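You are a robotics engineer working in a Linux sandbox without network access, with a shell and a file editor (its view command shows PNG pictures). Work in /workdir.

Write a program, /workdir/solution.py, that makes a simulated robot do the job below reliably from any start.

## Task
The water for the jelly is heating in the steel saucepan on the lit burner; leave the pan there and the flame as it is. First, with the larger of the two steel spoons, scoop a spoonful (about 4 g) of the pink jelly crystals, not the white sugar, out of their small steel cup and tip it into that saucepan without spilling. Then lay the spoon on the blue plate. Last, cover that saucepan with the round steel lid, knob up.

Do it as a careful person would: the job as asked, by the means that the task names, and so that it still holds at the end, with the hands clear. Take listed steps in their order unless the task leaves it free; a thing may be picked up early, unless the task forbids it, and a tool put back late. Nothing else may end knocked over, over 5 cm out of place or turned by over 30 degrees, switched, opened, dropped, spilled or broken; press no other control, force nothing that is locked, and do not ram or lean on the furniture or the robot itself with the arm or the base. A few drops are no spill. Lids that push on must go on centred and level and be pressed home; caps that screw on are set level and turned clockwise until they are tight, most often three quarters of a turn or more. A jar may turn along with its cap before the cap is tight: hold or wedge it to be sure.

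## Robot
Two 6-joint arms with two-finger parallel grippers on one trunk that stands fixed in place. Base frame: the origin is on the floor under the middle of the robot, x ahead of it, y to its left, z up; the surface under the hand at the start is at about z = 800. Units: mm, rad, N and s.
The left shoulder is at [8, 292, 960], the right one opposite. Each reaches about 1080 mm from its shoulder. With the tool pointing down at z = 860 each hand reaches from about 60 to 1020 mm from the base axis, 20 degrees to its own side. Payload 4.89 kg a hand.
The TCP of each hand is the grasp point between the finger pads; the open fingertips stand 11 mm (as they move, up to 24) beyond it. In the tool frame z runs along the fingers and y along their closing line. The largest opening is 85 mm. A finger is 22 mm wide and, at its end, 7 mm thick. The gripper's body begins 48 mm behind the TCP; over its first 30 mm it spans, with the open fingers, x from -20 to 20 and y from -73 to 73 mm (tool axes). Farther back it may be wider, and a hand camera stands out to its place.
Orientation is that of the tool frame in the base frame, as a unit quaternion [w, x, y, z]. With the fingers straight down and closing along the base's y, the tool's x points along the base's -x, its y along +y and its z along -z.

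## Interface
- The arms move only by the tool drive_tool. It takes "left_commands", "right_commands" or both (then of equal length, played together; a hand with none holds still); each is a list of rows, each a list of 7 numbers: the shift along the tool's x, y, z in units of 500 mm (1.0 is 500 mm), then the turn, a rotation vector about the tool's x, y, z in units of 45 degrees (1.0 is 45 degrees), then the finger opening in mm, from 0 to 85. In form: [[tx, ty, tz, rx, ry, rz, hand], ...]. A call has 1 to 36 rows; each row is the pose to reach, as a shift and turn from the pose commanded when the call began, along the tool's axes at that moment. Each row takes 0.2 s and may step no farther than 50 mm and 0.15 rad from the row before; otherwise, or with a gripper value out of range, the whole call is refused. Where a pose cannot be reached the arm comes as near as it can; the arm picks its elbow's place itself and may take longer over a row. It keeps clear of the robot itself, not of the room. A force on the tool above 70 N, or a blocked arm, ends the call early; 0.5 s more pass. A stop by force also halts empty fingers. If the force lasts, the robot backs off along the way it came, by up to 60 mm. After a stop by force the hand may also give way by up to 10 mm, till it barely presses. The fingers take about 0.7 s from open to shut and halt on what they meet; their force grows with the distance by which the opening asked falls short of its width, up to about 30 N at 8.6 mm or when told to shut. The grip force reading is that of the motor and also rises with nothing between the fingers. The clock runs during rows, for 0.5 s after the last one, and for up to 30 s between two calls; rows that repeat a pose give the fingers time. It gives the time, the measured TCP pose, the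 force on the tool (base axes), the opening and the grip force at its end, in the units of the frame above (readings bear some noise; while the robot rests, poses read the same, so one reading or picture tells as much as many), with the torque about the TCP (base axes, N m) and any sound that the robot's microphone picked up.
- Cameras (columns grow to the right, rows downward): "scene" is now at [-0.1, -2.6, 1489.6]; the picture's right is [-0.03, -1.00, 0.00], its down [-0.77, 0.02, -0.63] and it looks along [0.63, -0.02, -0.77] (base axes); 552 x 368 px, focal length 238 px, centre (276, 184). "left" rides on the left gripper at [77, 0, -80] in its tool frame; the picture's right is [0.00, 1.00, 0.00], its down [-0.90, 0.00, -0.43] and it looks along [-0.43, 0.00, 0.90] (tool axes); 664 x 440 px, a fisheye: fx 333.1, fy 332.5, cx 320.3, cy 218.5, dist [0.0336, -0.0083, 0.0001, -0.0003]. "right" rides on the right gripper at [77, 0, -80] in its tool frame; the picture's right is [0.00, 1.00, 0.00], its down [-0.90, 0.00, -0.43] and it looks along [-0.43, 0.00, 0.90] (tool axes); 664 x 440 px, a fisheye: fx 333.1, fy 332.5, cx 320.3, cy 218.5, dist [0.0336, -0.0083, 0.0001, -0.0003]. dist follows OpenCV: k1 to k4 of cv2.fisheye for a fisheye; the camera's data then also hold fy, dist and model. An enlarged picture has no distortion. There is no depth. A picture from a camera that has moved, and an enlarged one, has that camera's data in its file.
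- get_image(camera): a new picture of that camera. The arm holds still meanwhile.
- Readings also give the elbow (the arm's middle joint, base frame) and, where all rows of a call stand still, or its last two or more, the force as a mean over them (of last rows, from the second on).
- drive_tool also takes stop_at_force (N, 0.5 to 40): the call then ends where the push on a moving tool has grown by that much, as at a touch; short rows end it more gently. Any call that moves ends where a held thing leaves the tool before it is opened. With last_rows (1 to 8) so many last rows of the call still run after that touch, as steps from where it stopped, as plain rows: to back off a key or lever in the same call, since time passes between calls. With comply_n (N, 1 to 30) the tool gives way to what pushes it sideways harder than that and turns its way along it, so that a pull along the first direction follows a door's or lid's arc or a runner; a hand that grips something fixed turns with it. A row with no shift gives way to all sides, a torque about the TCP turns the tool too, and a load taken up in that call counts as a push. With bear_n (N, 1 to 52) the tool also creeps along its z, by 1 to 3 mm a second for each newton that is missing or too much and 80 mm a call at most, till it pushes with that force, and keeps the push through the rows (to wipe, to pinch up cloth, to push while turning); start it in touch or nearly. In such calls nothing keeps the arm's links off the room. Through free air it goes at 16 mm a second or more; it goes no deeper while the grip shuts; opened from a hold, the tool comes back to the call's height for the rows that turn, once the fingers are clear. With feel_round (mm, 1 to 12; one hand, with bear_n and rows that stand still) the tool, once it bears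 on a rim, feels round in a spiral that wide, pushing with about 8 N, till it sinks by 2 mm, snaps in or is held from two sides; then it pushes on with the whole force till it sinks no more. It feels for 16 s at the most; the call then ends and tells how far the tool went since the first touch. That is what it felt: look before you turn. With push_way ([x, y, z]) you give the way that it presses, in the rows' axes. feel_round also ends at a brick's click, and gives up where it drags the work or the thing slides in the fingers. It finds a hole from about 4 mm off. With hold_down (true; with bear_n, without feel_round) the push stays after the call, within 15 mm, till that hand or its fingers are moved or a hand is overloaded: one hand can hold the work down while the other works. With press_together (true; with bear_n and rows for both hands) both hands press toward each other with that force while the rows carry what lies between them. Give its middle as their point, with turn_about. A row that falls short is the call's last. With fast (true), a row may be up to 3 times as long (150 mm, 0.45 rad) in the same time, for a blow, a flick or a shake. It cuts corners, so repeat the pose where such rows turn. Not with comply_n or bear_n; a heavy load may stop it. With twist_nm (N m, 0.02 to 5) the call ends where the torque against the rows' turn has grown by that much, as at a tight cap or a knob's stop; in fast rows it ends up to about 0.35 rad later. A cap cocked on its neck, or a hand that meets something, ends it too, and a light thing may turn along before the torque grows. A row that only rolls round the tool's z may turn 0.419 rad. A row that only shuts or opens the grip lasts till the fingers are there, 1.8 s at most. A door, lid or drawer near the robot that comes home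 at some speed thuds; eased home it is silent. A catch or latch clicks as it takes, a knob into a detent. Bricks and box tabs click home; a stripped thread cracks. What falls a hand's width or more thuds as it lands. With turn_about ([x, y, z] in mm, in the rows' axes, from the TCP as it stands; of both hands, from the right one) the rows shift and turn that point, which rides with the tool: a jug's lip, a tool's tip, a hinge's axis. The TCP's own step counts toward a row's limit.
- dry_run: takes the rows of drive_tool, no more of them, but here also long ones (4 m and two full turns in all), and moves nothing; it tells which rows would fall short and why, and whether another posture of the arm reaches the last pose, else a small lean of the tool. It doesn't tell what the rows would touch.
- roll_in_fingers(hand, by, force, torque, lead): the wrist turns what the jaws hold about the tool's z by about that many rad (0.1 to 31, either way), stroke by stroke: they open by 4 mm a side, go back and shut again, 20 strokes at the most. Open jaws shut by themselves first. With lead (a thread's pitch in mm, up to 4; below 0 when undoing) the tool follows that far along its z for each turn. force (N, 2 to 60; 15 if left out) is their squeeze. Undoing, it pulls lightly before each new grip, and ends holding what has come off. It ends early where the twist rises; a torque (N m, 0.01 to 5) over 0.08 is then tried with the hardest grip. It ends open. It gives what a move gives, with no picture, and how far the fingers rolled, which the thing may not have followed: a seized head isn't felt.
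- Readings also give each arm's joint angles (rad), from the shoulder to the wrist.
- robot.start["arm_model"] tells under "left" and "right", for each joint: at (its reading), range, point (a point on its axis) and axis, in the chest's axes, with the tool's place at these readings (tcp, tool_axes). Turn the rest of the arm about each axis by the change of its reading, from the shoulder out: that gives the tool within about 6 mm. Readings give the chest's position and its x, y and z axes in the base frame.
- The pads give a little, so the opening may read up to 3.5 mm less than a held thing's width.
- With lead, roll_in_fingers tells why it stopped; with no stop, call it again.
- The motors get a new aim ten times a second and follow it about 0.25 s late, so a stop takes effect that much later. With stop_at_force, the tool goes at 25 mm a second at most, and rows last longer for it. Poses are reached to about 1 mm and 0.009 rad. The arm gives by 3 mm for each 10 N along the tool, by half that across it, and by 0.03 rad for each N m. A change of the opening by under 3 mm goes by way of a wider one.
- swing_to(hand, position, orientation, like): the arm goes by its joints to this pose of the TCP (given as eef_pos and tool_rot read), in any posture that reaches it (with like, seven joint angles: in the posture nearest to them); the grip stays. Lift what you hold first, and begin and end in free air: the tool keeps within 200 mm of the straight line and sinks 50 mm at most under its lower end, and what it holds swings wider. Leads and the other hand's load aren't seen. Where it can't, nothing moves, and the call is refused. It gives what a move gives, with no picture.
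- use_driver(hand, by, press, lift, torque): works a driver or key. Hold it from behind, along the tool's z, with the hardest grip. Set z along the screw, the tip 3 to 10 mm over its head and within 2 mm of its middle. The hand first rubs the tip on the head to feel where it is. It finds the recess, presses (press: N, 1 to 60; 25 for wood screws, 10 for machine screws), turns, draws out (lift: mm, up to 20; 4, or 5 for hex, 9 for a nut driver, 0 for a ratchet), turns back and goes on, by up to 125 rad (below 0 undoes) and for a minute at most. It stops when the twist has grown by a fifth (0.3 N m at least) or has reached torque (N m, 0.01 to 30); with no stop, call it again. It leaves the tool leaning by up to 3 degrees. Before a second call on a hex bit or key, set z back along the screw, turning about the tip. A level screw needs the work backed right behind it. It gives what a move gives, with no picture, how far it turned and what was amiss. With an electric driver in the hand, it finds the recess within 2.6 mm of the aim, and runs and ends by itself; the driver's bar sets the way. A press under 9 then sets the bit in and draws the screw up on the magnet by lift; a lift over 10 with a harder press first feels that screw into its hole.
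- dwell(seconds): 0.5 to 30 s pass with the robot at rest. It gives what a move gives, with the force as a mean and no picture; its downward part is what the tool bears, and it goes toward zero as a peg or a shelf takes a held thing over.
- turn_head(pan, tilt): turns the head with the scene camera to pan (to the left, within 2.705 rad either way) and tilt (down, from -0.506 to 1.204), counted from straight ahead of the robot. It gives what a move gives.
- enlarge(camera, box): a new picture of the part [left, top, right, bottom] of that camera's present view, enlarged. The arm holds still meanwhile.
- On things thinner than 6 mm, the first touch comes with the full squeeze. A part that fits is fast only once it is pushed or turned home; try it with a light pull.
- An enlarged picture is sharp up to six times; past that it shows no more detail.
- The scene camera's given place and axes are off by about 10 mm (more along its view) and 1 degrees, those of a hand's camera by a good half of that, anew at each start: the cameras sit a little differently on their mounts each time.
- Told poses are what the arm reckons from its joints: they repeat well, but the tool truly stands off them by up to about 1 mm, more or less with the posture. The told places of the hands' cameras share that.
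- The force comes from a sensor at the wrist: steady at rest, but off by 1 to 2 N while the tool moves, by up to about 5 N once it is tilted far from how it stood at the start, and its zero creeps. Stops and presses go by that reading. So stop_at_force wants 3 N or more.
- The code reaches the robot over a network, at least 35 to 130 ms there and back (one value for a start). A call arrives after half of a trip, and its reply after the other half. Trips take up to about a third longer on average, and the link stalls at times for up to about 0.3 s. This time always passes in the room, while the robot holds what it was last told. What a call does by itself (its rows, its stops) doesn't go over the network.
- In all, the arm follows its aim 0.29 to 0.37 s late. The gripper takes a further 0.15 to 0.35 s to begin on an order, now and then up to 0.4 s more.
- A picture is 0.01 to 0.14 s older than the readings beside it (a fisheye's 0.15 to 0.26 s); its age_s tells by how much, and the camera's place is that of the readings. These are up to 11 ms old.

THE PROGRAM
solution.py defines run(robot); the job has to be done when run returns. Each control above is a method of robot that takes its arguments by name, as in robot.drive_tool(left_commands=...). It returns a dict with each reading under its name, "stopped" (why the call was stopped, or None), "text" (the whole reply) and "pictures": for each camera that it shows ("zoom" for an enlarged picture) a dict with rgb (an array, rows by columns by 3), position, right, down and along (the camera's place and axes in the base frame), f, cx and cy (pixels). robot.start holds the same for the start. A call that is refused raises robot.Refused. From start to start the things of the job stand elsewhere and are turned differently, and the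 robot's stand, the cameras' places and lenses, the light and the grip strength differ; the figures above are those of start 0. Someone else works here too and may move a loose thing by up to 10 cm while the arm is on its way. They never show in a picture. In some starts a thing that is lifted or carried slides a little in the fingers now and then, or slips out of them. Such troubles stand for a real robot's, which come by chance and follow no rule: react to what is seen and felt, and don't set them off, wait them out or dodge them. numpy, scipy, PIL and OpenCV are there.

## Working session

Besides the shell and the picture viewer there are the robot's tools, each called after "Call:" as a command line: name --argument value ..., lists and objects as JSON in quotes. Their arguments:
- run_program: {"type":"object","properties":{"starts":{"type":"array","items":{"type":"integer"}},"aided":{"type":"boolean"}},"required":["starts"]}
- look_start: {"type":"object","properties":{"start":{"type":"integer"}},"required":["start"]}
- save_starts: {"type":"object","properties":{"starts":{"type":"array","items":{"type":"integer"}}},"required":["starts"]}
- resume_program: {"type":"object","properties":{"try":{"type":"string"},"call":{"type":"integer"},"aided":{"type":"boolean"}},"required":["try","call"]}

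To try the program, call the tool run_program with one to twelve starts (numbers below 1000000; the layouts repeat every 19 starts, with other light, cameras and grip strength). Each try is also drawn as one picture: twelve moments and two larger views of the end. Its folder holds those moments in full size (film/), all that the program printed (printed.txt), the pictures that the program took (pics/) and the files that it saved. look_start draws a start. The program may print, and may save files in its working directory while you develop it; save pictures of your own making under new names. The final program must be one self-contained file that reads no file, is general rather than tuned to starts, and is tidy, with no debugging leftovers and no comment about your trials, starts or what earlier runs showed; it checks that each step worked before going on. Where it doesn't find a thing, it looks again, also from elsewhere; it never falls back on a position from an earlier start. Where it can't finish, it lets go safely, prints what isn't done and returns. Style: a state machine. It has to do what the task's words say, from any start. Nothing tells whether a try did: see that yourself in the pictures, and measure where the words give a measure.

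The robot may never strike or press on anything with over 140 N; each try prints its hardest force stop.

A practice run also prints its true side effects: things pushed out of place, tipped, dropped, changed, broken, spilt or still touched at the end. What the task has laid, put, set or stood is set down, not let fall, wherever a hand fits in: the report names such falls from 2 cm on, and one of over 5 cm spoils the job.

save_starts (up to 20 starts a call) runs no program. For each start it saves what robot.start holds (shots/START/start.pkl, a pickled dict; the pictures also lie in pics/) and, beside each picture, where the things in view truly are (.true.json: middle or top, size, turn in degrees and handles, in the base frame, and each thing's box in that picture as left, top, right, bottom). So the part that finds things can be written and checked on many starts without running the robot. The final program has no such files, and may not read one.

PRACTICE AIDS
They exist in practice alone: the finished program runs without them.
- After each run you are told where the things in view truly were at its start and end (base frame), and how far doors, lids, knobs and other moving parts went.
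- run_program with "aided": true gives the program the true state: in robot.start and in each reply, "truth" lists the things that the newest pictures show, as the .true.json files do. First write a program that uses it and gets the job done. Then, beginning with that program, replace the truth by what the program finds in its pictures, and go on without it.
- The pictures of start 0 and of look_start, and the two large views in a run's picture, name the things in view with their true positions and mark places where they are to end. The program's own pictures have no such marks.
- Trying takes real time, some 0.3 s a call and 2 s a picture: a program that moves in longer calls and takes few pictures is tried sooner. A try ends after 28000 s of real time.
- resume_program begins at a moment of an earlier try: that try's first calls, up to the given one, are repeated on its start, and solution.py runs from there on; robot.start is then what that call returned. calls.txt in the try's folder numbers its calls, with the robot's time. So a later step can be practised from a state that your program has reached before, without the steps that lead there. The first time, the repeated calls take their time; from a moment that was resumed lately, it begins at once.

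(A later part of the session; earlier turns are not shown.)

```bash
cd /workdir && ls -la . src dev runs && wc -l src/*.py && cat src/a_core.py
```

```text
.:
total 60
drwxr-xr-x  9 agent agent  4096 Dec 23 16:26 .
drwxr-xr-x 22 root  root   4096 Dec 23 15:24 ..
drwxr-xr-x  2 agent agent  4096 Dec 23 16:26 __pycache__
drwxr-xr-x  2 agent agent  4096 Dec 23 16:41 dev
drwxr-xr-x  2 agent agent  4096 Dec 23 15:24 pics
drwxr-xr-x 17 agent agent  4096 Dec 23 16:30 runs
drwxr-xr-x 21 agent agent  4096 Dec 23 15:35 shots
-rw-r--r--  1 agent agent 20571 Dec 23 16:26 solution.py
drwxr-xr-x  2 agent agent  4096 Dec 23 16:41 src
drwxr-xr-x  3 agent agent  4096 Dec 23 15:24 start0

dev:
total 6028
drwxr-xr-x 2 agent agent    4096 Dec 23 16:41 .
drwxr-xr-x 9 agent agent    4096 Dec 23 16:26 ..
-rw-r--r-- 1 agent agent    4762 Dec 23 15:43 base.py
-rwxr-xr-x 1 agent agent     113 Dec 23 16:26 build.sh
-rw-r--r-- 1 agent agent    3450 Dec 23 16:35 corr.pkl
-rw-r--r-- 1 agent agent    1127 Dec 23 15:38 e1.py
-rw-r--r-- 1 agent agent    1066 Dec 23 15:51 e2.py
-rw-r--r-- 1 agent agent    1349 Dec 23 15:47 e2run.py
-rw-r--r-- 1 agent agent    1108 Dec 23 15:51 e3run.py
-rw-r--r-- 1 agent agent    1146 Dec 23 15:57 e4run.py
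-rw-r--r-- 1 agent agent  347933 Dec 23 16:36 m.png
-rw-r--r-- 1 agent agent     545 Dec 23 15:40 mont.py
-rw-r--r-- 1 agent agent 1900364 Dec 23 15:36 sc0.png
-rw-r--r-- 1 agent agent 1820794 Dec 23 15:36 sc1.png
-rw-r--r-- 1 agent agent 2017945 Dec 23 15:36 sc2.png
-rw-r--r-- 1 agent agent     860 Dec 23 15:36 summ.py
-rw-r--r-- 1 agent agent    1026 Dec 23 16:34 t_cal.py
-rw-r--r-- 1 agent agent    1126 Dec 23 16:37 t_find.py
-rw-r--r-- 1 agent agent    1213 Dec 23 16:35 t_pan.py
-rw-r--r-- 1 agent agent    1522 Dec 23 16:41 t_plan.py
-rw-r--r-- 1 agent agent     834 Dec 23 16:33 u2.py
-rw-r--r-- 1 agent agent    1243 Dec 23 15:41 util.py
-rw-r--r-- 1 agent agent    1866 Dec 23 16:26 x_collect.py

runs:
total 68
drwxr-xr-x 17 agent agent 4096 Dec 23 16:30 .
drwxr-xr-x  9 agent agent 4096 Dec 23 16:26 ..
drwxr-xr-x  4 agent agent 4096 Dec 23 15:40 002_start0
drwxr-xr-x  4 agent agent 4096 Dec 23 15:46 003_start0
drwxr-xr-x  4 agent agent 4096 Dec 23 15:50 004_start0
drwxr-xr-x  4 agent agent 4096 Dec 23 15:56 005_start0
drwxr-xr-x  4 agent agent 4096 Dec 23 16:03 006_start0
drwxr-xr-x  4 agent agent 4096 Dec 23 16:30 007_start0
drwxr-xr-x  4 agent agent 4096 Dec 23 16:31 007_start1
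drwxr-xr-x  4 agent agent 4096 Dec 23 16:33 007_start11
drwxr-xr-x  4 agent agent 4096 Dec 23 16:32 007_start14
drwxr-xr-x  4 agent agent 4096 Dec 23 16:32 007_start17
drwxr-xr-x  4 agent agent 4096 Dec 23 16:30 007_start2
drwxr-xr-x  4 agent agent 4096 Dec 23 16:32 007_start3
drwxr-xr-x  4 agent agent 4096 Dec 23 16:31 007_start6
drwxr-xr-x  4 agent agent 4096 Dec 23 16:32 007_start8
drwxr-xr-x  4 agent agent 4096 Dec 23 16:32 007_start9

src:
total 56
drwxr-xr-x 2 agent agent  4096 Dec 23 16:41 .
drwxr-xr-x 9 agent agent  4096 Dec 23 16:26 ..
-rw-r--r-- 1 agent agent 15493 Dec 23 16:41 a_core.py
-rw-r--r-- 1 agent agent  3562 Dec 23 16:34 b_camera.py
-rw-r--r-- 1 agent agent  3649 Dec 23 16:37 c_rims.py
-rw-r--r-- 1 agent agent  8896 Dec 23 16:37 d_find.py
-rw-r--r-- 1 agent agent 10158 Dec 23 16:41 f_job.py
  344 src/a_core.py
   81 src/b_camera.py
   73 src/c_rims.py
  170 src/d_find.py
  206 src/f_job.py
  874 total
"""Scoop jelly crystals into the saucepan, lay the spoon on the plate, put the lid on.

The right hand works the spoon and the left hand the lid.  All places come from the
hand cameras, which are calibrated on the way.  Units: mm, rad, g.  Poses are 4 x 4
matrices in the base frame.
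"""
import math

import cv2
import numpy as np
from scipy.optimize import least_squares
from scipy.spatial.transform import Rotation

X, Y, Z = np.eye(3)
rad = math.radians

COUNTER = 800.0
CUP_RADIUS, CUP_HEIGHT = 42.4, 41.5
PLATE_RADIUS, PLATE_HEIGHT = 100.6, 19.5
LID_RADIUS, LID_EDGE, LID_HEIGHT = 78.1, 4.7, 33.0
PAN_RADIUS, PAN_RIM = 72.0, 991.5


class Trouble(Exception):
    """A step did not work out; the state machine decides how to go on."""


# ---------------------------------------------------------------- geometry

def unit(v):
    v = np.asarray(v, float)
    return v / np.linalg.norm(v, axis=-1, keepdims=True)


def wrap(angle):
    return (angle + math.pi) % (2 * math.pi) - math.pi


def heading(yaw):
    return np.array([math.cos(yaw), math.sin(yaw), 0.0])


def shift(v):
    pose = np.eye(4)
    pose[:3, 3] = v
    return pose


def turn(v):
    pose = np.eye(4)
    pose[:3, :3] = Rotation.from_rotvec(v).as_matrix()
    return pose


def frame(place, yaw=0.0, pitch=0.0, roll=0.0):
    """A frame at `place` whose x heads along `yaw` and dips by `pitch`."""
    return shift(place) @ turn(yaw * Z) @ turn(pitch * Y) @ turn(roll * X)


def inv(pose):
    return np.linalg.inv(pose)


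def moved(pose, points):
    return np.asarray(points, float) @ pose[:3, :3].T + pose[:3, 3]


def rotvec(pose):
    return Rotation.from_matrix(pose[..., :3, :3]).as_rotvec()


def gap(a, b):
    """Distance and angle between two poses."""
    return np.linalg.norm(a[:3, 3] - b[:3, 3]), np.linalg.norm(rotvec(inv(a) @ b))


def straight(poses, step=35.0, angle=0.12):
    """Straight moves through `poses`, cut into short steps; the first pose is kept."""
    path = [poses[0]]
    for a, b in zip(poses, poses[1:]):
        way, spin = b[:3, 3] - a[:3, 3], rotvec(inv(a) @ b)
        n = max(1, math.ceil(np.linalg.norm(way) / step), math.ceil(np.linalg.norm(spin) / angle))
        path += [shift(way * k / n) @ a @ turn(spin * k / n) for k in range(1, n + 1)]


def leaning_tool(lean):
    """Tool axes for a grasp from above and behind, the camera over the thing's +x side."""
    return turn(-lean * Y) @ turn(math.pi * X)


# ---------------------------------------------------------------- arm model

class Kinematics:
    """One arm in its elbow-up posture.  The left arm is the right one's mirror image."""

    def __init__(self, start, side):
        model = start["arm_model"][side]
        point, tcp = np.array(model["point"]), np.array(model["tcp"])
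        self.mirror = np.diag([1.0, -1.0 if side == "left" else 1.0, 1.0, 1.0])
        self.base = (point[0] + start["chest position"]) @ self.mirror[:3, :3]
        across = np.array(model["axis"][1])
        self.upper = np.linalg.norm(np.cross(point[3] - point[1], across))
        self.fore = np.linalg.norm(np.cross(point[4] - point[3], across))
        self.offset = abs((point[5] - point[0]) @ across)
        self.link = abs((point[6] - point[5]) @ model["axis"][5])
        self.hand = abs((tcp - point[5]) @ model["axis"][6])
        self.limits = np.delete(np.array(model["range"]), 2, axis=0)

    def joints(self, poses):
        """Joint angles for each pose; NaN where it is out of reach."""
        poses = self.mirror @ np.reshape(poses, (-1, 4, 4)) @ self.mirror
        x, z = poses[:, :3, 0], poses[:, :3, 2]
        wrist = poses[:, :3, 3] - self.hand * z - self.base
        with np.errstate(invalid="ignore", divide="ignore"):
            pan = (np.arctan2(wrist[:, 1], wrist[:, 0])
                   - np.arcsin(self.offset / np.hypot(wrist[:, 0], wrist[:, 1])))
            out = np.stack([np.cos(pan), np.sin(pan), 0 * pan], axis=1)
            across = np.cross(Z, out)
            link = unit(np.cross(z, across))
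            end = wrist - self.link * link
            a, b = (end * out).sum(1), end[:, 2]
            elbow = np.arccos((a * a + b * b - self.upper ** 2 - self.fore ** 2)
                              / (2 * self.upper * self.fore))
            lift = np.arctan2(a, b) - np.arctan2(self.fore * np.sin(elbow),
                                                 self.upper + self.fore * np.cos(elbow))
            bend = lift + elbow + math.pi / 2 - np.arctan2((link * out).sum(1), link[:, 2])
            middle = self.limits[3].mean()
            swing = np.arccos((z * across).sum(1))
            spin = np.arctan2((np.cross(x, link) * z).sum(1), -(link * x).sum(1))
            return np.stack([pan, lift, elbow, wrap(bend - middle) + middle, swing, spin], axis=1)

    def chain(self, joints):
        """Tool poses, and the elbow, the forearm's end and the two wrist centres."""
        pan, lift, elbow, bend, swing, spin = np.reshape(joints, (-1, 6)).T[:, :, None]
        out = np.cos(pan) * X + np.sin(pan) * Y
        across = np.cross(Z, out)

        def leaning(angle):
            return np.sin(angle) * out + np.cos(angle) * Z

        knee = self.base + self.upper * leaning(lift)
        end = knee + self.fore * leaning(lift + elbow)
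        link = leaning(lift + elbow + math.pi / 2 - bend)
        inner = end + self.offset * across
        wrist = inner + self.link * link
        z = np.cos(swing) * across + np.sin(swing) * np.cross(across, link)
        x = -np.cos(spin) * link - np.sin(spin) * np.cross(z, link)
        poses = np.tile(np.eye(4), (len(z), 1, 1))
        poses[:, :3] = np.stack([x, np.cross(z, x), z, wrist + self.hand * z], axis=2)
        points = np.stack([knee, end, inner, wrist], axis=1) @ self.mirror[:3, :3]
        return self.mirror @ poses @ self.mirror, points

    def slack(self, joints):
        """The least angle left to a joint's stop, a stretched elbow or a straight wrist."""
        if np.isnan(joints).any() or np.abs(np.diff(joints, axis=0)).max(initial=0) > 1.0:
            return -1.0
        return min((joints - self.limits[:, 0]).min(), (self.limits[:, 1] - joints).min(),
                   joints[:, 2].min() - 0.2, np.sin(joints[:, 4]).min() - 0.25)


def hand_spheres(opening):
    """The hand as spheres (x, y, z, radius) in the tool frame; the four pads come first."""
    half = opening / 2
    pads = [(0, s * (half + 3), z, 12) for s in (-1, 1) for z in (10, -8)]
    links = [(0, s * y, z, r) for s in (-1, 1)
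             for y, z, r in ((half + 10, -28, 16), (0.5 * half + 28, -48, 19), (52, -70, 22))]
    body = [(0, 0, -80, 32), (0, 0, -115, 44), (0, 0, -155, 42), (0, 0, -195, 42),
            (0, 0, -255, 52), (83, 0, -103, 25), (55, 0, -120, 13), (-40, 0, -105, 29)]
    return np.array(pads + links + body, float)


def box_distance(points, low, high):
    excess = np.maximum(np.subtract(low, points), points - high)
    return np.linalg.norm(np.maximum(excess, 0), axis=-1) + np.minimum(excess.max(-1), 0)


def post_distance(points, centre, radius, top):
    side = np.linalg.norm(points[..., :2] - centre[:2], axis=-1) - radius
    up = points[..., 2] - top
    return np.hypot(np.maximum(side, 0), np.maximum(up, 0)) + np.minimum(np.maximum(side, up), 0)


def rod_distance(points, a, b):
    t = np.clip(((points - a) * (b - a)).sum(-1) / ((b - a) ** 2).sum(-1), 0, 1)
    return np.linalg.norm(points - a - t[..., None] * (b - a), axis=-1)


class Room:
    """What has been found so far, and the space that the arms must keep out of."""

    def __init__(self):
        self.cup = self.plate = self.lid = self.pan = None
        self.pan_handle = math.pi

    def distance(self, points, ignore=()):
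        far = 1e4
        parts = {"counter": points[..., 2] - COUNTER,
                 "stand": box_distance(points, (-far, -150, 0), (110, 150, 1650))}
        for name, radius, height in (("cup", CUP_RADIUS, CUP_HEIGHT + 1),
                                     ("plate", PLATE_RADIUS, PLATE_HEIGHT + 1)):
            centre = getattr(self, name)
            if centre is not None:
                parts[name] = post_distance(points, centre, radius, centre[2] + height)
        if self.lid is not None:
            parts["lid"] = np.minimum(post_distance(points, self.lid, LID_RADIUS, self.lid[2] + 12),
                                      post_distance(points, self.lid, 16, self.lid[2] + LID_HEIGHT))
        if self.pan is None:
            parts["stove"] = box_distance(points, (600, -far, 0), (far, far, 1040))
        else:
            x, y, rim = self.pan
            along = heading(self.pan_handle)
            parts["pan"] = post_distance(points, self.pan, PAN_RADIUS + 2, rim + 2)
            parts["handle"] = rod_distance(points, self.pan + 88 * along - 8 * Z,
                                           self.pan + 202 * along + 24 * Z) - 17
            parts["stove"] = np.minimum.reduce([
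                box_distance(points, (x - 172, y - 540, 0), (far, y + 165, COUNTER + 92)),
                box_distance(points, (x - 120, y - 470, 0), (far, y + 115, COUNTER + 115)),
                *(box_distance(points, (x - 205, y + knob - 24, COUNTER + 32),
                               (far, y + knob + 24, COUNTER + 80)) for knob in (3, -352))])
            parts["clutter"] = np.minimum.reduce([
                post_distance(points, self.pan + (-121, 315, 0), 92, COUNTER + 60),
                box_distance(points, (x - 215, y + 400, 0), (far, far, COUNTER + 45)),
                box_distance(points, (x - 40, y + 160, 0), (far, far, COUNTER + 130)),
                box_distance(points, (x + 40, y + 400, 0), (far, far, COUNTER + 260)),
                x + 185 - points[..., 0]])
        return np.minimum.reduce([d for name, d in parts.items() if name not in ignore])


class Arm:
    """One arm: its readings, checked paths and moves."""

    def __init__(self, robot, side, room):
        self.robot, self.side, self.room = robot, side, room
        self.model = Kinematics(robot.start, side)
        self.opening = 85.0
        self.load = np.zeros((0, 4))
        self.read(robot.start)

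    def read(self, reply):
        w, x, y, z = reply[self.side + "_tool_rot"]
        self.pose = shift(reply[self.side + "_eef_pos"])
        self.pose[:3, :3] = Rotation.from_quat([x, y, z, w]).as_matrix()
        self.width = reply[self.side + "_gripper_width"]
        self.force = np.array(reply[self.side + "_contact_force"])

    def clearance(self, path, touch=(), opening=None, load=None, slack=0.02):
        """The least gap to the room along `path`; the pads and the load may `touch` things."""
        path = np.reshape(path, (-1, 4, 4))
        joints = self.model.joints(path)
        if self.model.slack(joints) < slack:
            return -math.inf
        knee, end, inner, wrist = np.moveaxis(self.model.chain(joints)[1], 1, 0)
        links = np.stack([knee, (2 * knee + end) / 3, (knee + 2 * end) / 3, end,
                          (end + inner) / 2, inner, (inner + wrist) / 2], axis=1)
        radii = np.array([75, 55, 50, 60, 50, 62, 45])
        hand = hand_spheres(self.opening if opening is None else opening)
        spheres = np.vstack([self.load if load is None else load, hand])
        centres = np.einsum("nij,kj->nki", path[:, :3, :3], spheres[:, :3]) + path[:, None, :3, 3]
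        tips = len(spheres) - len(hand) + 4
        return min((self.room.distance(links) - radii).min(),
                   (self.room.distance(centres[:, :tips], touch) - spheres[:tips, 3]).min(),
                   (self.room.distance(centres[:, tips:]) - spheres[tips:, 3]).min(),
                   (rod_distance(centres, knee[:, None], end[:, None]) - spheres[:, 3] - 45).min())

    def follow(self, path, opening=None, **options):
        """Drive through `path`, which begins at the present pose.  Returns why it stopped."""
        if opening is not None:
            self.opening = opening
        todo = list(path[1:])
        while todo:
            base, rows = inv(self.pose), []
            while todo and len(rows) < 36:
                step = base @ todo[0]
                if rows and np.linalg.norm(rotvec(step)) > 2.8:
                    break
                rows.append([*(step[:3, 3] / 500).tolist(), *(rotvec(step) / rad(45)).tolist(),
                             float(self.opening)])
                aim = todo.pop(0)
            reply = self.robot.drive_tool(**{self.side + "_commands": rows}, **options)
            self.read(reply)
            if reply["stopped"]:
                return reply["stopped"]
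            distance, angle = gap(self.pose, aim)
            if distance > 6 or angle > 0.05:
                return "the arm fell short"
        return None

    def move(self, *poses, step=35.0, angle=0.12, opening=None):
        """Straight moves that must not be stopped."""
        self.run(straight([self.pose, *poses], step, angle), opening)

    def run(self, path, opening=None):
        stopped = self.follow(path, opening)
        if stopped:
            raise Trouble(f"{self.side} arm: {stopped}")

    def feel(self, pose, force, step=4.0):
        """A slow straight move that ends at a touch.  Tells whether it did."""
        return self.follow(straight([self.pose, pose], step, 0.05), stop_at_force=force) is not None

    def grip(self, opening):
        self.opening = opening
        self.read(self.robot.drive_tool(**{self.side + "_commands": [[0.0] * 6 + [opening]] * 2}))

    def by_joints(self, a, b):
        """The path from pose a to pose b on which every joint turns evenly."""
        ends = self.model.joints([a, b])
        if np.isnan(ends).any():
            return None
        fine = self.model.chain(np.linspace(ends[0], ends[1], 400))[0]
        effort = np.maximum(np.linalg.norm(np.diff(fine[:, :3, 3], axis=0), axis=1) / 40,
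                            np.linalg.norm(rotvec(inv(fine[:-1]) @ fine[1:]), axis=1) / 0.125)
        effort = np.r_[0, np.cumsum(effort)]
        marks = np.linspace(0, effort[-1], max(2, math.ceil(effort[-1]) + 1))
        return fine[np.minimum(np.searchsorted(effort, marks), len(fine) - 1)]

    def route(self, goal):
        """A clear path to `goal`, over the top of things if need be; None if there is none."""
        start = self.pose
        needed = min(25, self.clearance(start, slack=-0.05) - 1, self.clearance(goal) - 1)
        if self.clearance(goal) < 0:
            return None
        for height in (0, 920, 980, 1050, 1120, 1200):
            for back in (0, 120):
                a, b = (shift((max(0, height - p[2, 3]) * Z - back * X * (p[0, 3] > 600))) @ p
                        for p in (start, goal))
                middle = self.by_joints(a, b)
                if middle is None:
                    continue
                rise = straight([start, a])[:-1] if gap(start, a)[0] > 1 else np.zeros((0, 4, 4))
                sink = straight([b, goal])[1:] if gap(goal, b)[0] > 1 else np.zeros((0, 4, 4))
                path = np.concatenate([rise, middle, sink])
                if self.clearance(path, slack=-0.05) >= needed:
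                    return path
        return None

    def travel(self, *goals, opening=None):
        """Go to the first of `goals` to which there is a clear way."""
        for goal in goals:
            path = self.route(goal)
            if path is not None:
                return self.run(path, opening)
        raise Trouble(f"{self.side} arm: no clear way")
```

```bash
cd /workdir && cat src/b_camera.py src/c_rims.py src/d_find.py
```

```text
# ---------------------------------------------------------------- cameras

class Picture:
    """A picture with its camera's pose (x right, y down, z along the view)."""

    def __init__(self, data, correction):
        self.data = data
        self.rgb = np.asarray(data["rgb"], np.float32)
        self.told = shift(data["position"])
        self.told[:3, :3] = unit([data["right"], data["down"], data["along"]]).T
        self.pose = self.told @ correction

    def lightness(self):
        return np.log(self.rgb.mean(-1) + 12)

    def blueness(self):
        red, green, blue = np.moveaxis(self.rgb, -1, 0)
        return 2 * (blue - np.maximum(red, green)) / (blue + 30)

    def pixels(self, points):
        """Where base-frame points show, as (column, row)."""
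        data = self.data
        x, y, z = np.moveaxis(moved(inv(self.pose), points), -1, 0)
        if data.get("model") == "fisheye":
            off_axis = np.hypot(x, y) + 1e-9
            t = np.arctan2(off_axis, z)
            scale = t * np.polyval([*data["dist"][::-1], 1], t * t) / off_axis
        else:
            scale = 1 / np.maximum(z, 1e-3)
        return np.stack([data["cx"] + data["f"] * scale * x,
                         data["cy"] + data.get("fy", data["f"]) * scale * y], axis=-1)

    def sample(self, points, image=None):
        """The image at a grid of points, and where the grid lies within the picture."""
        uv = (self.pixels(points) - 0.5).astype(np.float32)
        inside = ((uv >= 0) & (uv <= np.array(self.rgb.shape[1::-1]) - 1)).all(-1)
        return cv2.remap(self.rgb if image is None else image, uv[..., 0], uv[..., 1],
                         cv2.INTER_LINEAR, borderMode=cv2.BORDER_REPLICATE), inside

    def rays(self, points):
        """The directions to base-frame points in the camera's own axes."""
        return unit(moved(inv(self.pose), points))

    def grain(self, point):
        """The size of a pixel at that point, in mm."""
        return np.linalg.norm(point - self.pose[:3, 3]) / self.data["f"]


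class Camera:
    """A hand's camera, with the correction of its mount."""

    def __init__(self, robot, arm):
        self.robot, self.arm = robot, arm
        self.correction = np.eye(4)
        self.lens = robot.start["pictures"][arm.side]
        self.mount = inv(arm.pose) @ Picture(self.lens, self.correction).told

    def take(self):
        reply = self.robot.get_image(camera=self.arm.side)
        return Picture(reply["pictures"][self.arm.side], self.correction)

    def close_up(self, point, radius):
        """An enlarged picture of the ball with that radius round `point`."""
        view = Picture(self.lens, self.correction)
        view.pose = self.arm.pose @ self.mount @ self.correction
        half = max(56.0, radius / view.grain(point))
        size = np.array(view.rgb.shape[1::-1])
        middle = np.clip(view.pixels(point), 20, size - 20)
        box = [*np.maximum(middle - half, 0), *np.minimum(middle + half, size)]
        reply = self.robot.enlarge(camera=self.arm.side, box=[int(round(v)) for v in box])
        return Picture(reply["pictures"]["zoom"], self.correction)

    def aimed(self, target, distance, yaw, slant=0.0, above=0.0):
        """The tool pose from which the camera sees `target`, `above` the picture's middle.

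        The picture's lower edge points along `yaw`; the view slants that way from plumb.
        """
        eye = frame(target, yaw, -slant) @ shift(distance * Z) @ turn(-above * Y)
        return eye @ turn(math.pi * unit(X + Y)) @ inv(self.mount)


# ---------------------------------------------------------------- round things

def on_plane(eye, rays, height):
    """Where rays, given in the axes of a camera at `eye`, come down to `height`."""
    ways = rays @ eye[:3, :3].T
    return eye[:3, 3] + ways * ((height - eye[2, 3]) / ways[:, 2:])


def peak_places(profiles, allowed):
    """For each row, the place (to a fraction of a sample) and height of its allowed peak."""
    rows = np.arange(len(profiles))
    best = np.clip(np.where(allowed, profiles, -np.inf).argmax(1), 1, profiles.shape[1] - 2)
    before, here, after = (profiles[rows, best + k] for k in (-1, 0, 1))
    nudge = 0.5 * (after - before) / np.maximum(2 * here - before - after, 1e-6)
    return best + np.clip(nudge, -1, 1), here


def trace_rim(picture, image, centre, radius, reach, spread=3.0, line=False):
    """Find a level round edge, lighter within, up to `reach` from where it is expected.

    With `line` it is a light line instead.  Returns rays to points on it and the share of
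    the round on which it shows.
    """
    angles = np.linspace(0, 2 * math.pi, 120, endpoint=False)
    ways = np.stack([np.cos(angles), np.sin(angles), 0 * angles], axis=1)
    centre, grain = np.array(centre, float), picture.grain(centre)
    for reach, spread, step in ((reach, spread, max(reach / 14, 0.7)), (2.0, 1.5, 0.4)):
        pitch = step / 2
        radii = radius + np.arange(-reach * 1.5 - spread - 4, reach * 1.5 + spread + 4, pitch)
        strip, inside = picture.sample(centre + radii[None, :, None] * ways[:, None], image)
        blur = max(0.7 * step, 0.9 * grain, 1.3 * line)
        fall = cv2.GaussianBlur(strip, (0, 1), blur / pitch)
        for _ in range(1 + line):
            fall = np.gradient(fall, pitch, axis=1) * blur
        fall *= -2.5 * inside
        offsets = np.arange(-reach, reach + step / 2, step)
        dx, dy, dr = (v.reshape(-1, 1) for v in np.meshgrid(
            offsets, offsets, np.arange(-spread, spread + step / 2, step)))
        sideways = dx * ways[:, 1] - dy * ways[:, 0]
        curve = (dx * ways[:, 0] + dy * ways[:, 1]
                 + np.sqrt(np.maximum((radius + dr) ** 2 - sideways ** 2, 0)))
        index = np.clip(np.rint((curve - radii[0]) / pitch).astype(int), 0, len(radii) - 1)
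        best = np.tanh(fall / 0.6)[np.arange(len(angles)), index].sum(1).argmax()
        places, strength = peak_places(fall, np.abs(radii - curve[best][:, None]) < 2 * step + 0.2)
        points = centre + (radii[0] + places * pitch)[:, None] * ways
        centre, radius = centre + (dx[best, 0], dy[best, 0], 0), radius + dr[best, 0]
    shows = strength > 0.1
    return picture.rays(points[shows]), shows.mean()


def fit_rim(sights, centre, radius, correction, calibrate=False, height_doubt=0.0):
    """Fit a level circle to (picture, rays) pairs, and with `calibrate` the camera's mount.

    Returns the centre, the mount's correction and the worst picture's median misfit.
    """
    doubt = np.array([50, 50, height_doubt, 4, 4, 7, 0.01, 0.01, 0.01])[:9 if calibrate else 3]

    def unpack(p):
        p = p * doubt
        return centre + p[:3], shift(p[3:6]) @ turn(p[6:]) if calibrate else correction

    def misfits(p):
        middle, mount = unpack(p)
        return [np.linalg.norm(on_plane(picture.told @ mount, rays, middle[2]) - middle, axis=1)
                - radius for picture, rays in sights]

    def residuals(p):
        return np.concatenate([*misfits(p), 0.5 * p])

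    best = least_squares(residuals, np.zeros(len(doubt)), loss="soft_l1", f_scale=0.5).x
    return (*unpack(best), max(np.median(np.abs(m)) for m in misfits(best)))


# ---------------------------------------------------------------- the spoon's outline

# Along the lying spoon from its middle: place, half width and height of the upper edge.
SPOON_SHAPE = np.array([
    (-94, 1.5, 2.5), (-91, 5.0, 2.2), (-87, 6.1, 1.9), (-75, 6.1, 1.6), (-60, 5.8, 2.8),
    (-40, 5.1, 6.0), (-20, 4.1, 9.5), (0, 3.2, 13.0), (15, 2.6, 15.5), (26, 2.5, 16.5),
    (33, 3.3, 15.7), (36, 7.3, 14.3), (40, 12.0, 13.0), (45, 15.8, 12.2), (50, 18.1, 11.7),
    (56, 19.4, 11.5), (62, 19.7, 11.5), (68, 19.2, 11.5), (74, 17.8, 11.7), (80, 15.5, 11.9),
    (86, 12.3, 12.1), (91, 8.6, 12.4), (94, 5.0, 12.5), (95, 0.0, 12.5)])
TIP, BOWL = np.array([95.0, 0, 12.3]), np.array([64.0, 0, 11.5])


def spoon_outline(first):
    """Points on the spoon's edge from place `first` to the tip, and their outward normals."""
    length = np.r_[0, np.cumsum(np.linalg.norm(np.diff(SPOON_SHAPE, axis=0), axis=1))]
    marks = np.arange(0.5, length[-1], 2.0)
    side = np.stack([np.interp(marks, length, column) for column in SPOON_SHAPE.T], axis=1)
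    normals = unit(np.cross(Z, np.gradient(side, axis=0)))[side[:, 0] >= first]
    side = side[side[:, 0] >= first]
    return np.vstack([side, side * (1, -1, 1)]), np.vstack([normals, normals * (1, -1, 1)])


def fit_outline(picture, pose_of, ranges, first=-95.0, doubt=None):
    """Fit the spoon's outline: `pose_of` maps parameters, searched within `ranges`, to a pose.

    Returns the parameters and the share of the outline on which an edge shows.
    """
    points, normals = spoon_outline(first)
    light, grain = picture.lightness(), picture.grain(moved(pose_of(0 * ranges), BOWL))
    doubt = ranges if doubt is None else doubt
    trials = np.stack(np.meshgrid(*[np.linspace(-1, 1, 2 * math.ceil(r / 1.3) + 1) * r
                                    for r in ranges]), axis=-1).reshape(-1, len(ranges))
    zero = moved(pose_of(0 * ranges), points)
    slopes = np.stack([moved(pose_of(e), points) - zero for e in np.eye(len(ranges))])
    soft = cv2.GaussianBlur(light, (0, 0), max(0.7, 0.6 / grain))
    places = zero + np.einsum("tp,pnk->tnk", trials, slopes)
    outward = 1.3 * normals @ pose_of(0 * ranges)[:3, :3].T
    fall = picture.sample(places - outward, soft)[0] - picture.sample(places + outward, soft)[0]
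    best = trials[np.tanh(fall / 0.4).mean(1).argmax()]
    for reach in (2.0, 1.2, 0.8):
        pose, steps = pose_of(best), np.arange(-4, 4.01, 0.1)
        across = points[:, None] + steps[None, :, None] * normals[:, None]
        strip, inside = picture.sample(moved(pose, across), light)
        blur = max(0.3, 0.8 * grain)
        smooth = cv2.GaussianBlur(strip, (0, 1), blur / 0.1)
        fall = -np.gradient(smooth, 0.1, axis=1) * blur * 2.5 * inside
        index, strength = peak_places(fall, np.abs(steps) <= reach)
        offsets = steps[0] + 0.1 * index
        shows = (strength > 0.12) & (np.abs(offsets) < reach)
        rays = picture.rays(moved(pose, points + offsets[:, None] * normals))[shows]

        def residuals(p):
            eye = inv(pose_of(p)) @ picture.pose
            hits = on_plane(eye, rays, points[shows, 2:])
            return np.r_[((hits - points[shows]) * normals[shows]).sum(1), 0.5 * p / doubt]

        best = least_squares(residuals, best, loss="soft_l1", f_scale=0.25).x
    return best, shows.mean()


def fit_lying_spoon(picture, pose, reach, first=-95.0):
    """The pose of a spoon that lies within `reach` of `pose`, and how well it shows."""
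    def pose_of(p):
        return pose @ frame((p[0], p[1], 0), p[2] / 90)

    best, share = fit_outline(picture, pose_of, np.array([reach, reach, 0.7 * reach + 2]), first)
    return pose_of(best), share


# ---------------------------------------------------------------- searching the counter

class Overview:
    """A picture laid out as a map of the room; every finder gives (score, where)."""

    CELL = 2.0

    def __init__(self, picture, low, high):
        self.picture = picture
        xs, ys = (np.arange(a, b, self.CELL) for a, b in zip(low, high))
        self.grid = np.stack(np.broadcast_arrays(xs[None, :], ys[:, None], 0.0), axis=-1)
        self.light = picture.lightness()

    def layer(self, image, height):
        shrink = self.CELL / self.picture.grain(self.grid.mean((0, 1)) + height * Z)
        if shrink > 1.5:
            image = cv2.GaussianBlur(image, (0, 0), 0.4 * shrink)
        return self.picture.sample(self.grid + height * Z, image)

    def kernel_axes(self, reach):
        span = np.arange(-math.ceil(reach / self.CELL), math.ceil(reach / self.CELL) + 1)
        return np.meshgrid(span * self.CELL, span * self.CELL)

    @staticmethod
    def mean_under(layer, weights, total=None):
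        weights = (weights / (np.sum(weights) if total is None else total)).astype(np.float32)
        return cv2.filter2D(layer.astype(np.float32), -1, weights, borderType=cv2.BORDER_CONSTANT)

    def disc(self, image, height, radius, hole=-1.0):
        distance = np.hypot(*self.kernel_axes(radius))
        layer, inside = self.layer(image, height)
        return self.mean_under(layer * inside, (distance <= radius) & (distance > hole))

    def ring(self, image, height, radius, line=False):
        """How far round each place an edge, lighter within (or a light line), runs."""
        layer, inside = self.layer(image, height)
        slope_y, slope_x = np.gradient(cv2.GaussianBlur(layer, (0, 0), 0.9))
        x, y = self.kernel_axes(radius + 6)
        angle, band = np.arctan2(y, x), np.exp(-0.5 * ((np.hypot(x, y) - radius) / 1.8) ** 2)
        if line:
            along = np.gradient(slope_x, axis=1), np.gradient(slope_y, axis=0)
            field = 2 * (along[0] - along[1] + 2j * np.gradient(slope_x, axis=0))
            field, angle = field * (along[0] + along[1] < 0), 2 * angle
        else:
            field = slope_x + 1j * slope_y
        field = -field / (np.abs(field) + 0.05) * inside
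        return (self.mean_under(field.real, band * np.cos(angle), band.sum())
                + self.mean_under(field.imag, band * np.sin(angle), band.sum())).clip(0)

    def best(self, scores, height):
        row, column = np.unravel_index(scores.argmax(), scores.shape)
        return float(scores[row, column]), self.grid[row, column] + height * Z

    def plate(self):
        blue, height = self.picture.blueness(), COUNTER + PLATE_HEIGHT
        filled = self.disc((blue > 0.4).astype(np.float32), height, PLATE_RADIUS - 12)
        return self.best(self.ring(blue, height, PLATE_RADIUS) * filled, COUNTER)

    def cup(self):
        red, green, blue = np.moveaxis(cv2.GaussianBlur(self.picture.rgb, (0, 0), 1.0), -1, 0)
        pink = np.clip(((red - green) / (red + 20) - 0.03) / 0.1, 0, 1) * (blue > 0.8 * green)
        filled = self.disc(pink, COUNTER + 28, 24)
        return self.best(self.ring(self.light, COUNTER + CUP_HEIGHT, CUP_RADIUS) * filled, COUNTER)

    def lid(self, base=COUNTER):
        top = base + LID_HEIGHT - 3
        knob = self.disc(self.light, top, 40, 24) - self.disc(self.light, top, 11)
        rim = self.ring(self.light, base + LID_EDGE, LID_RADIUS)
        return self.best(rim * np.clip(0.3 + knob / 0.4, 0, 1), base)

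    def pan(self):
        blue = self.picture.blueness()
        bright = self.picture.rgb[..., 2] > 90
        tongues = cv2.morphologyEx(((blue > 0.55) & bright).astype(np.float32), cv2.MORPH_TOPHAT,
                                   np.ones((15, 15), np.uint8))
        flame = self.disc(tongues, PAN_RIM - 82, 95, 40)
        rim = self.ring(self.light, PAN_RIM, PAN_RADIUS, line=True)
        return self.best(rim * np.clip(flame / 0.04, 0, 1), PAN_RIM)

    def spoon(self, base=COUNTER):
        """Every part of the spoon must be lighter than what lies on both sides of it."""
        layer, inside = self.layer(self.light, base + 10)
        x, y = self.kernel_axes(104)
        found = (0.0, None)
        for yaw in np.radians(np.arange(0, 360, 4.0)):
            along, aside = x * math.cos(yaw) + y * math.sin(yaw), y * math.cos(yaw) - x * math.sin(yaw)
            half = np.interp(along, SPOON_SHAPE[:, 0], SPOON_SHAPE[:, 1])
            contrasts = []
            for first, last in ((-92, -50), (-50, -10), (-10, 28), (40, 92)):
                part = (along > first) & (along <= last)
                core = part & (np.abs(aside) <= np.maximum(half - 1, 2))
                flanks = [part & (s * aside > half + 3) & (s * aside < half + 9) for s in (-1, 1)]
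                contrasts.append(np.minimum(*[self.mean_under(
                    layer, core / core.sum() - flank / flank.sum(), 1.0) for flank in flanks]))
            contrasts = np.tanh(np.array(contrasts) / 0.8)
            score, place = self.best((contrasts.min(0) + contrasts.mean(0)) / 2 * inside, base)
            if score > found[0]:
                found = (score, frame(place, yaw))
        return found
```

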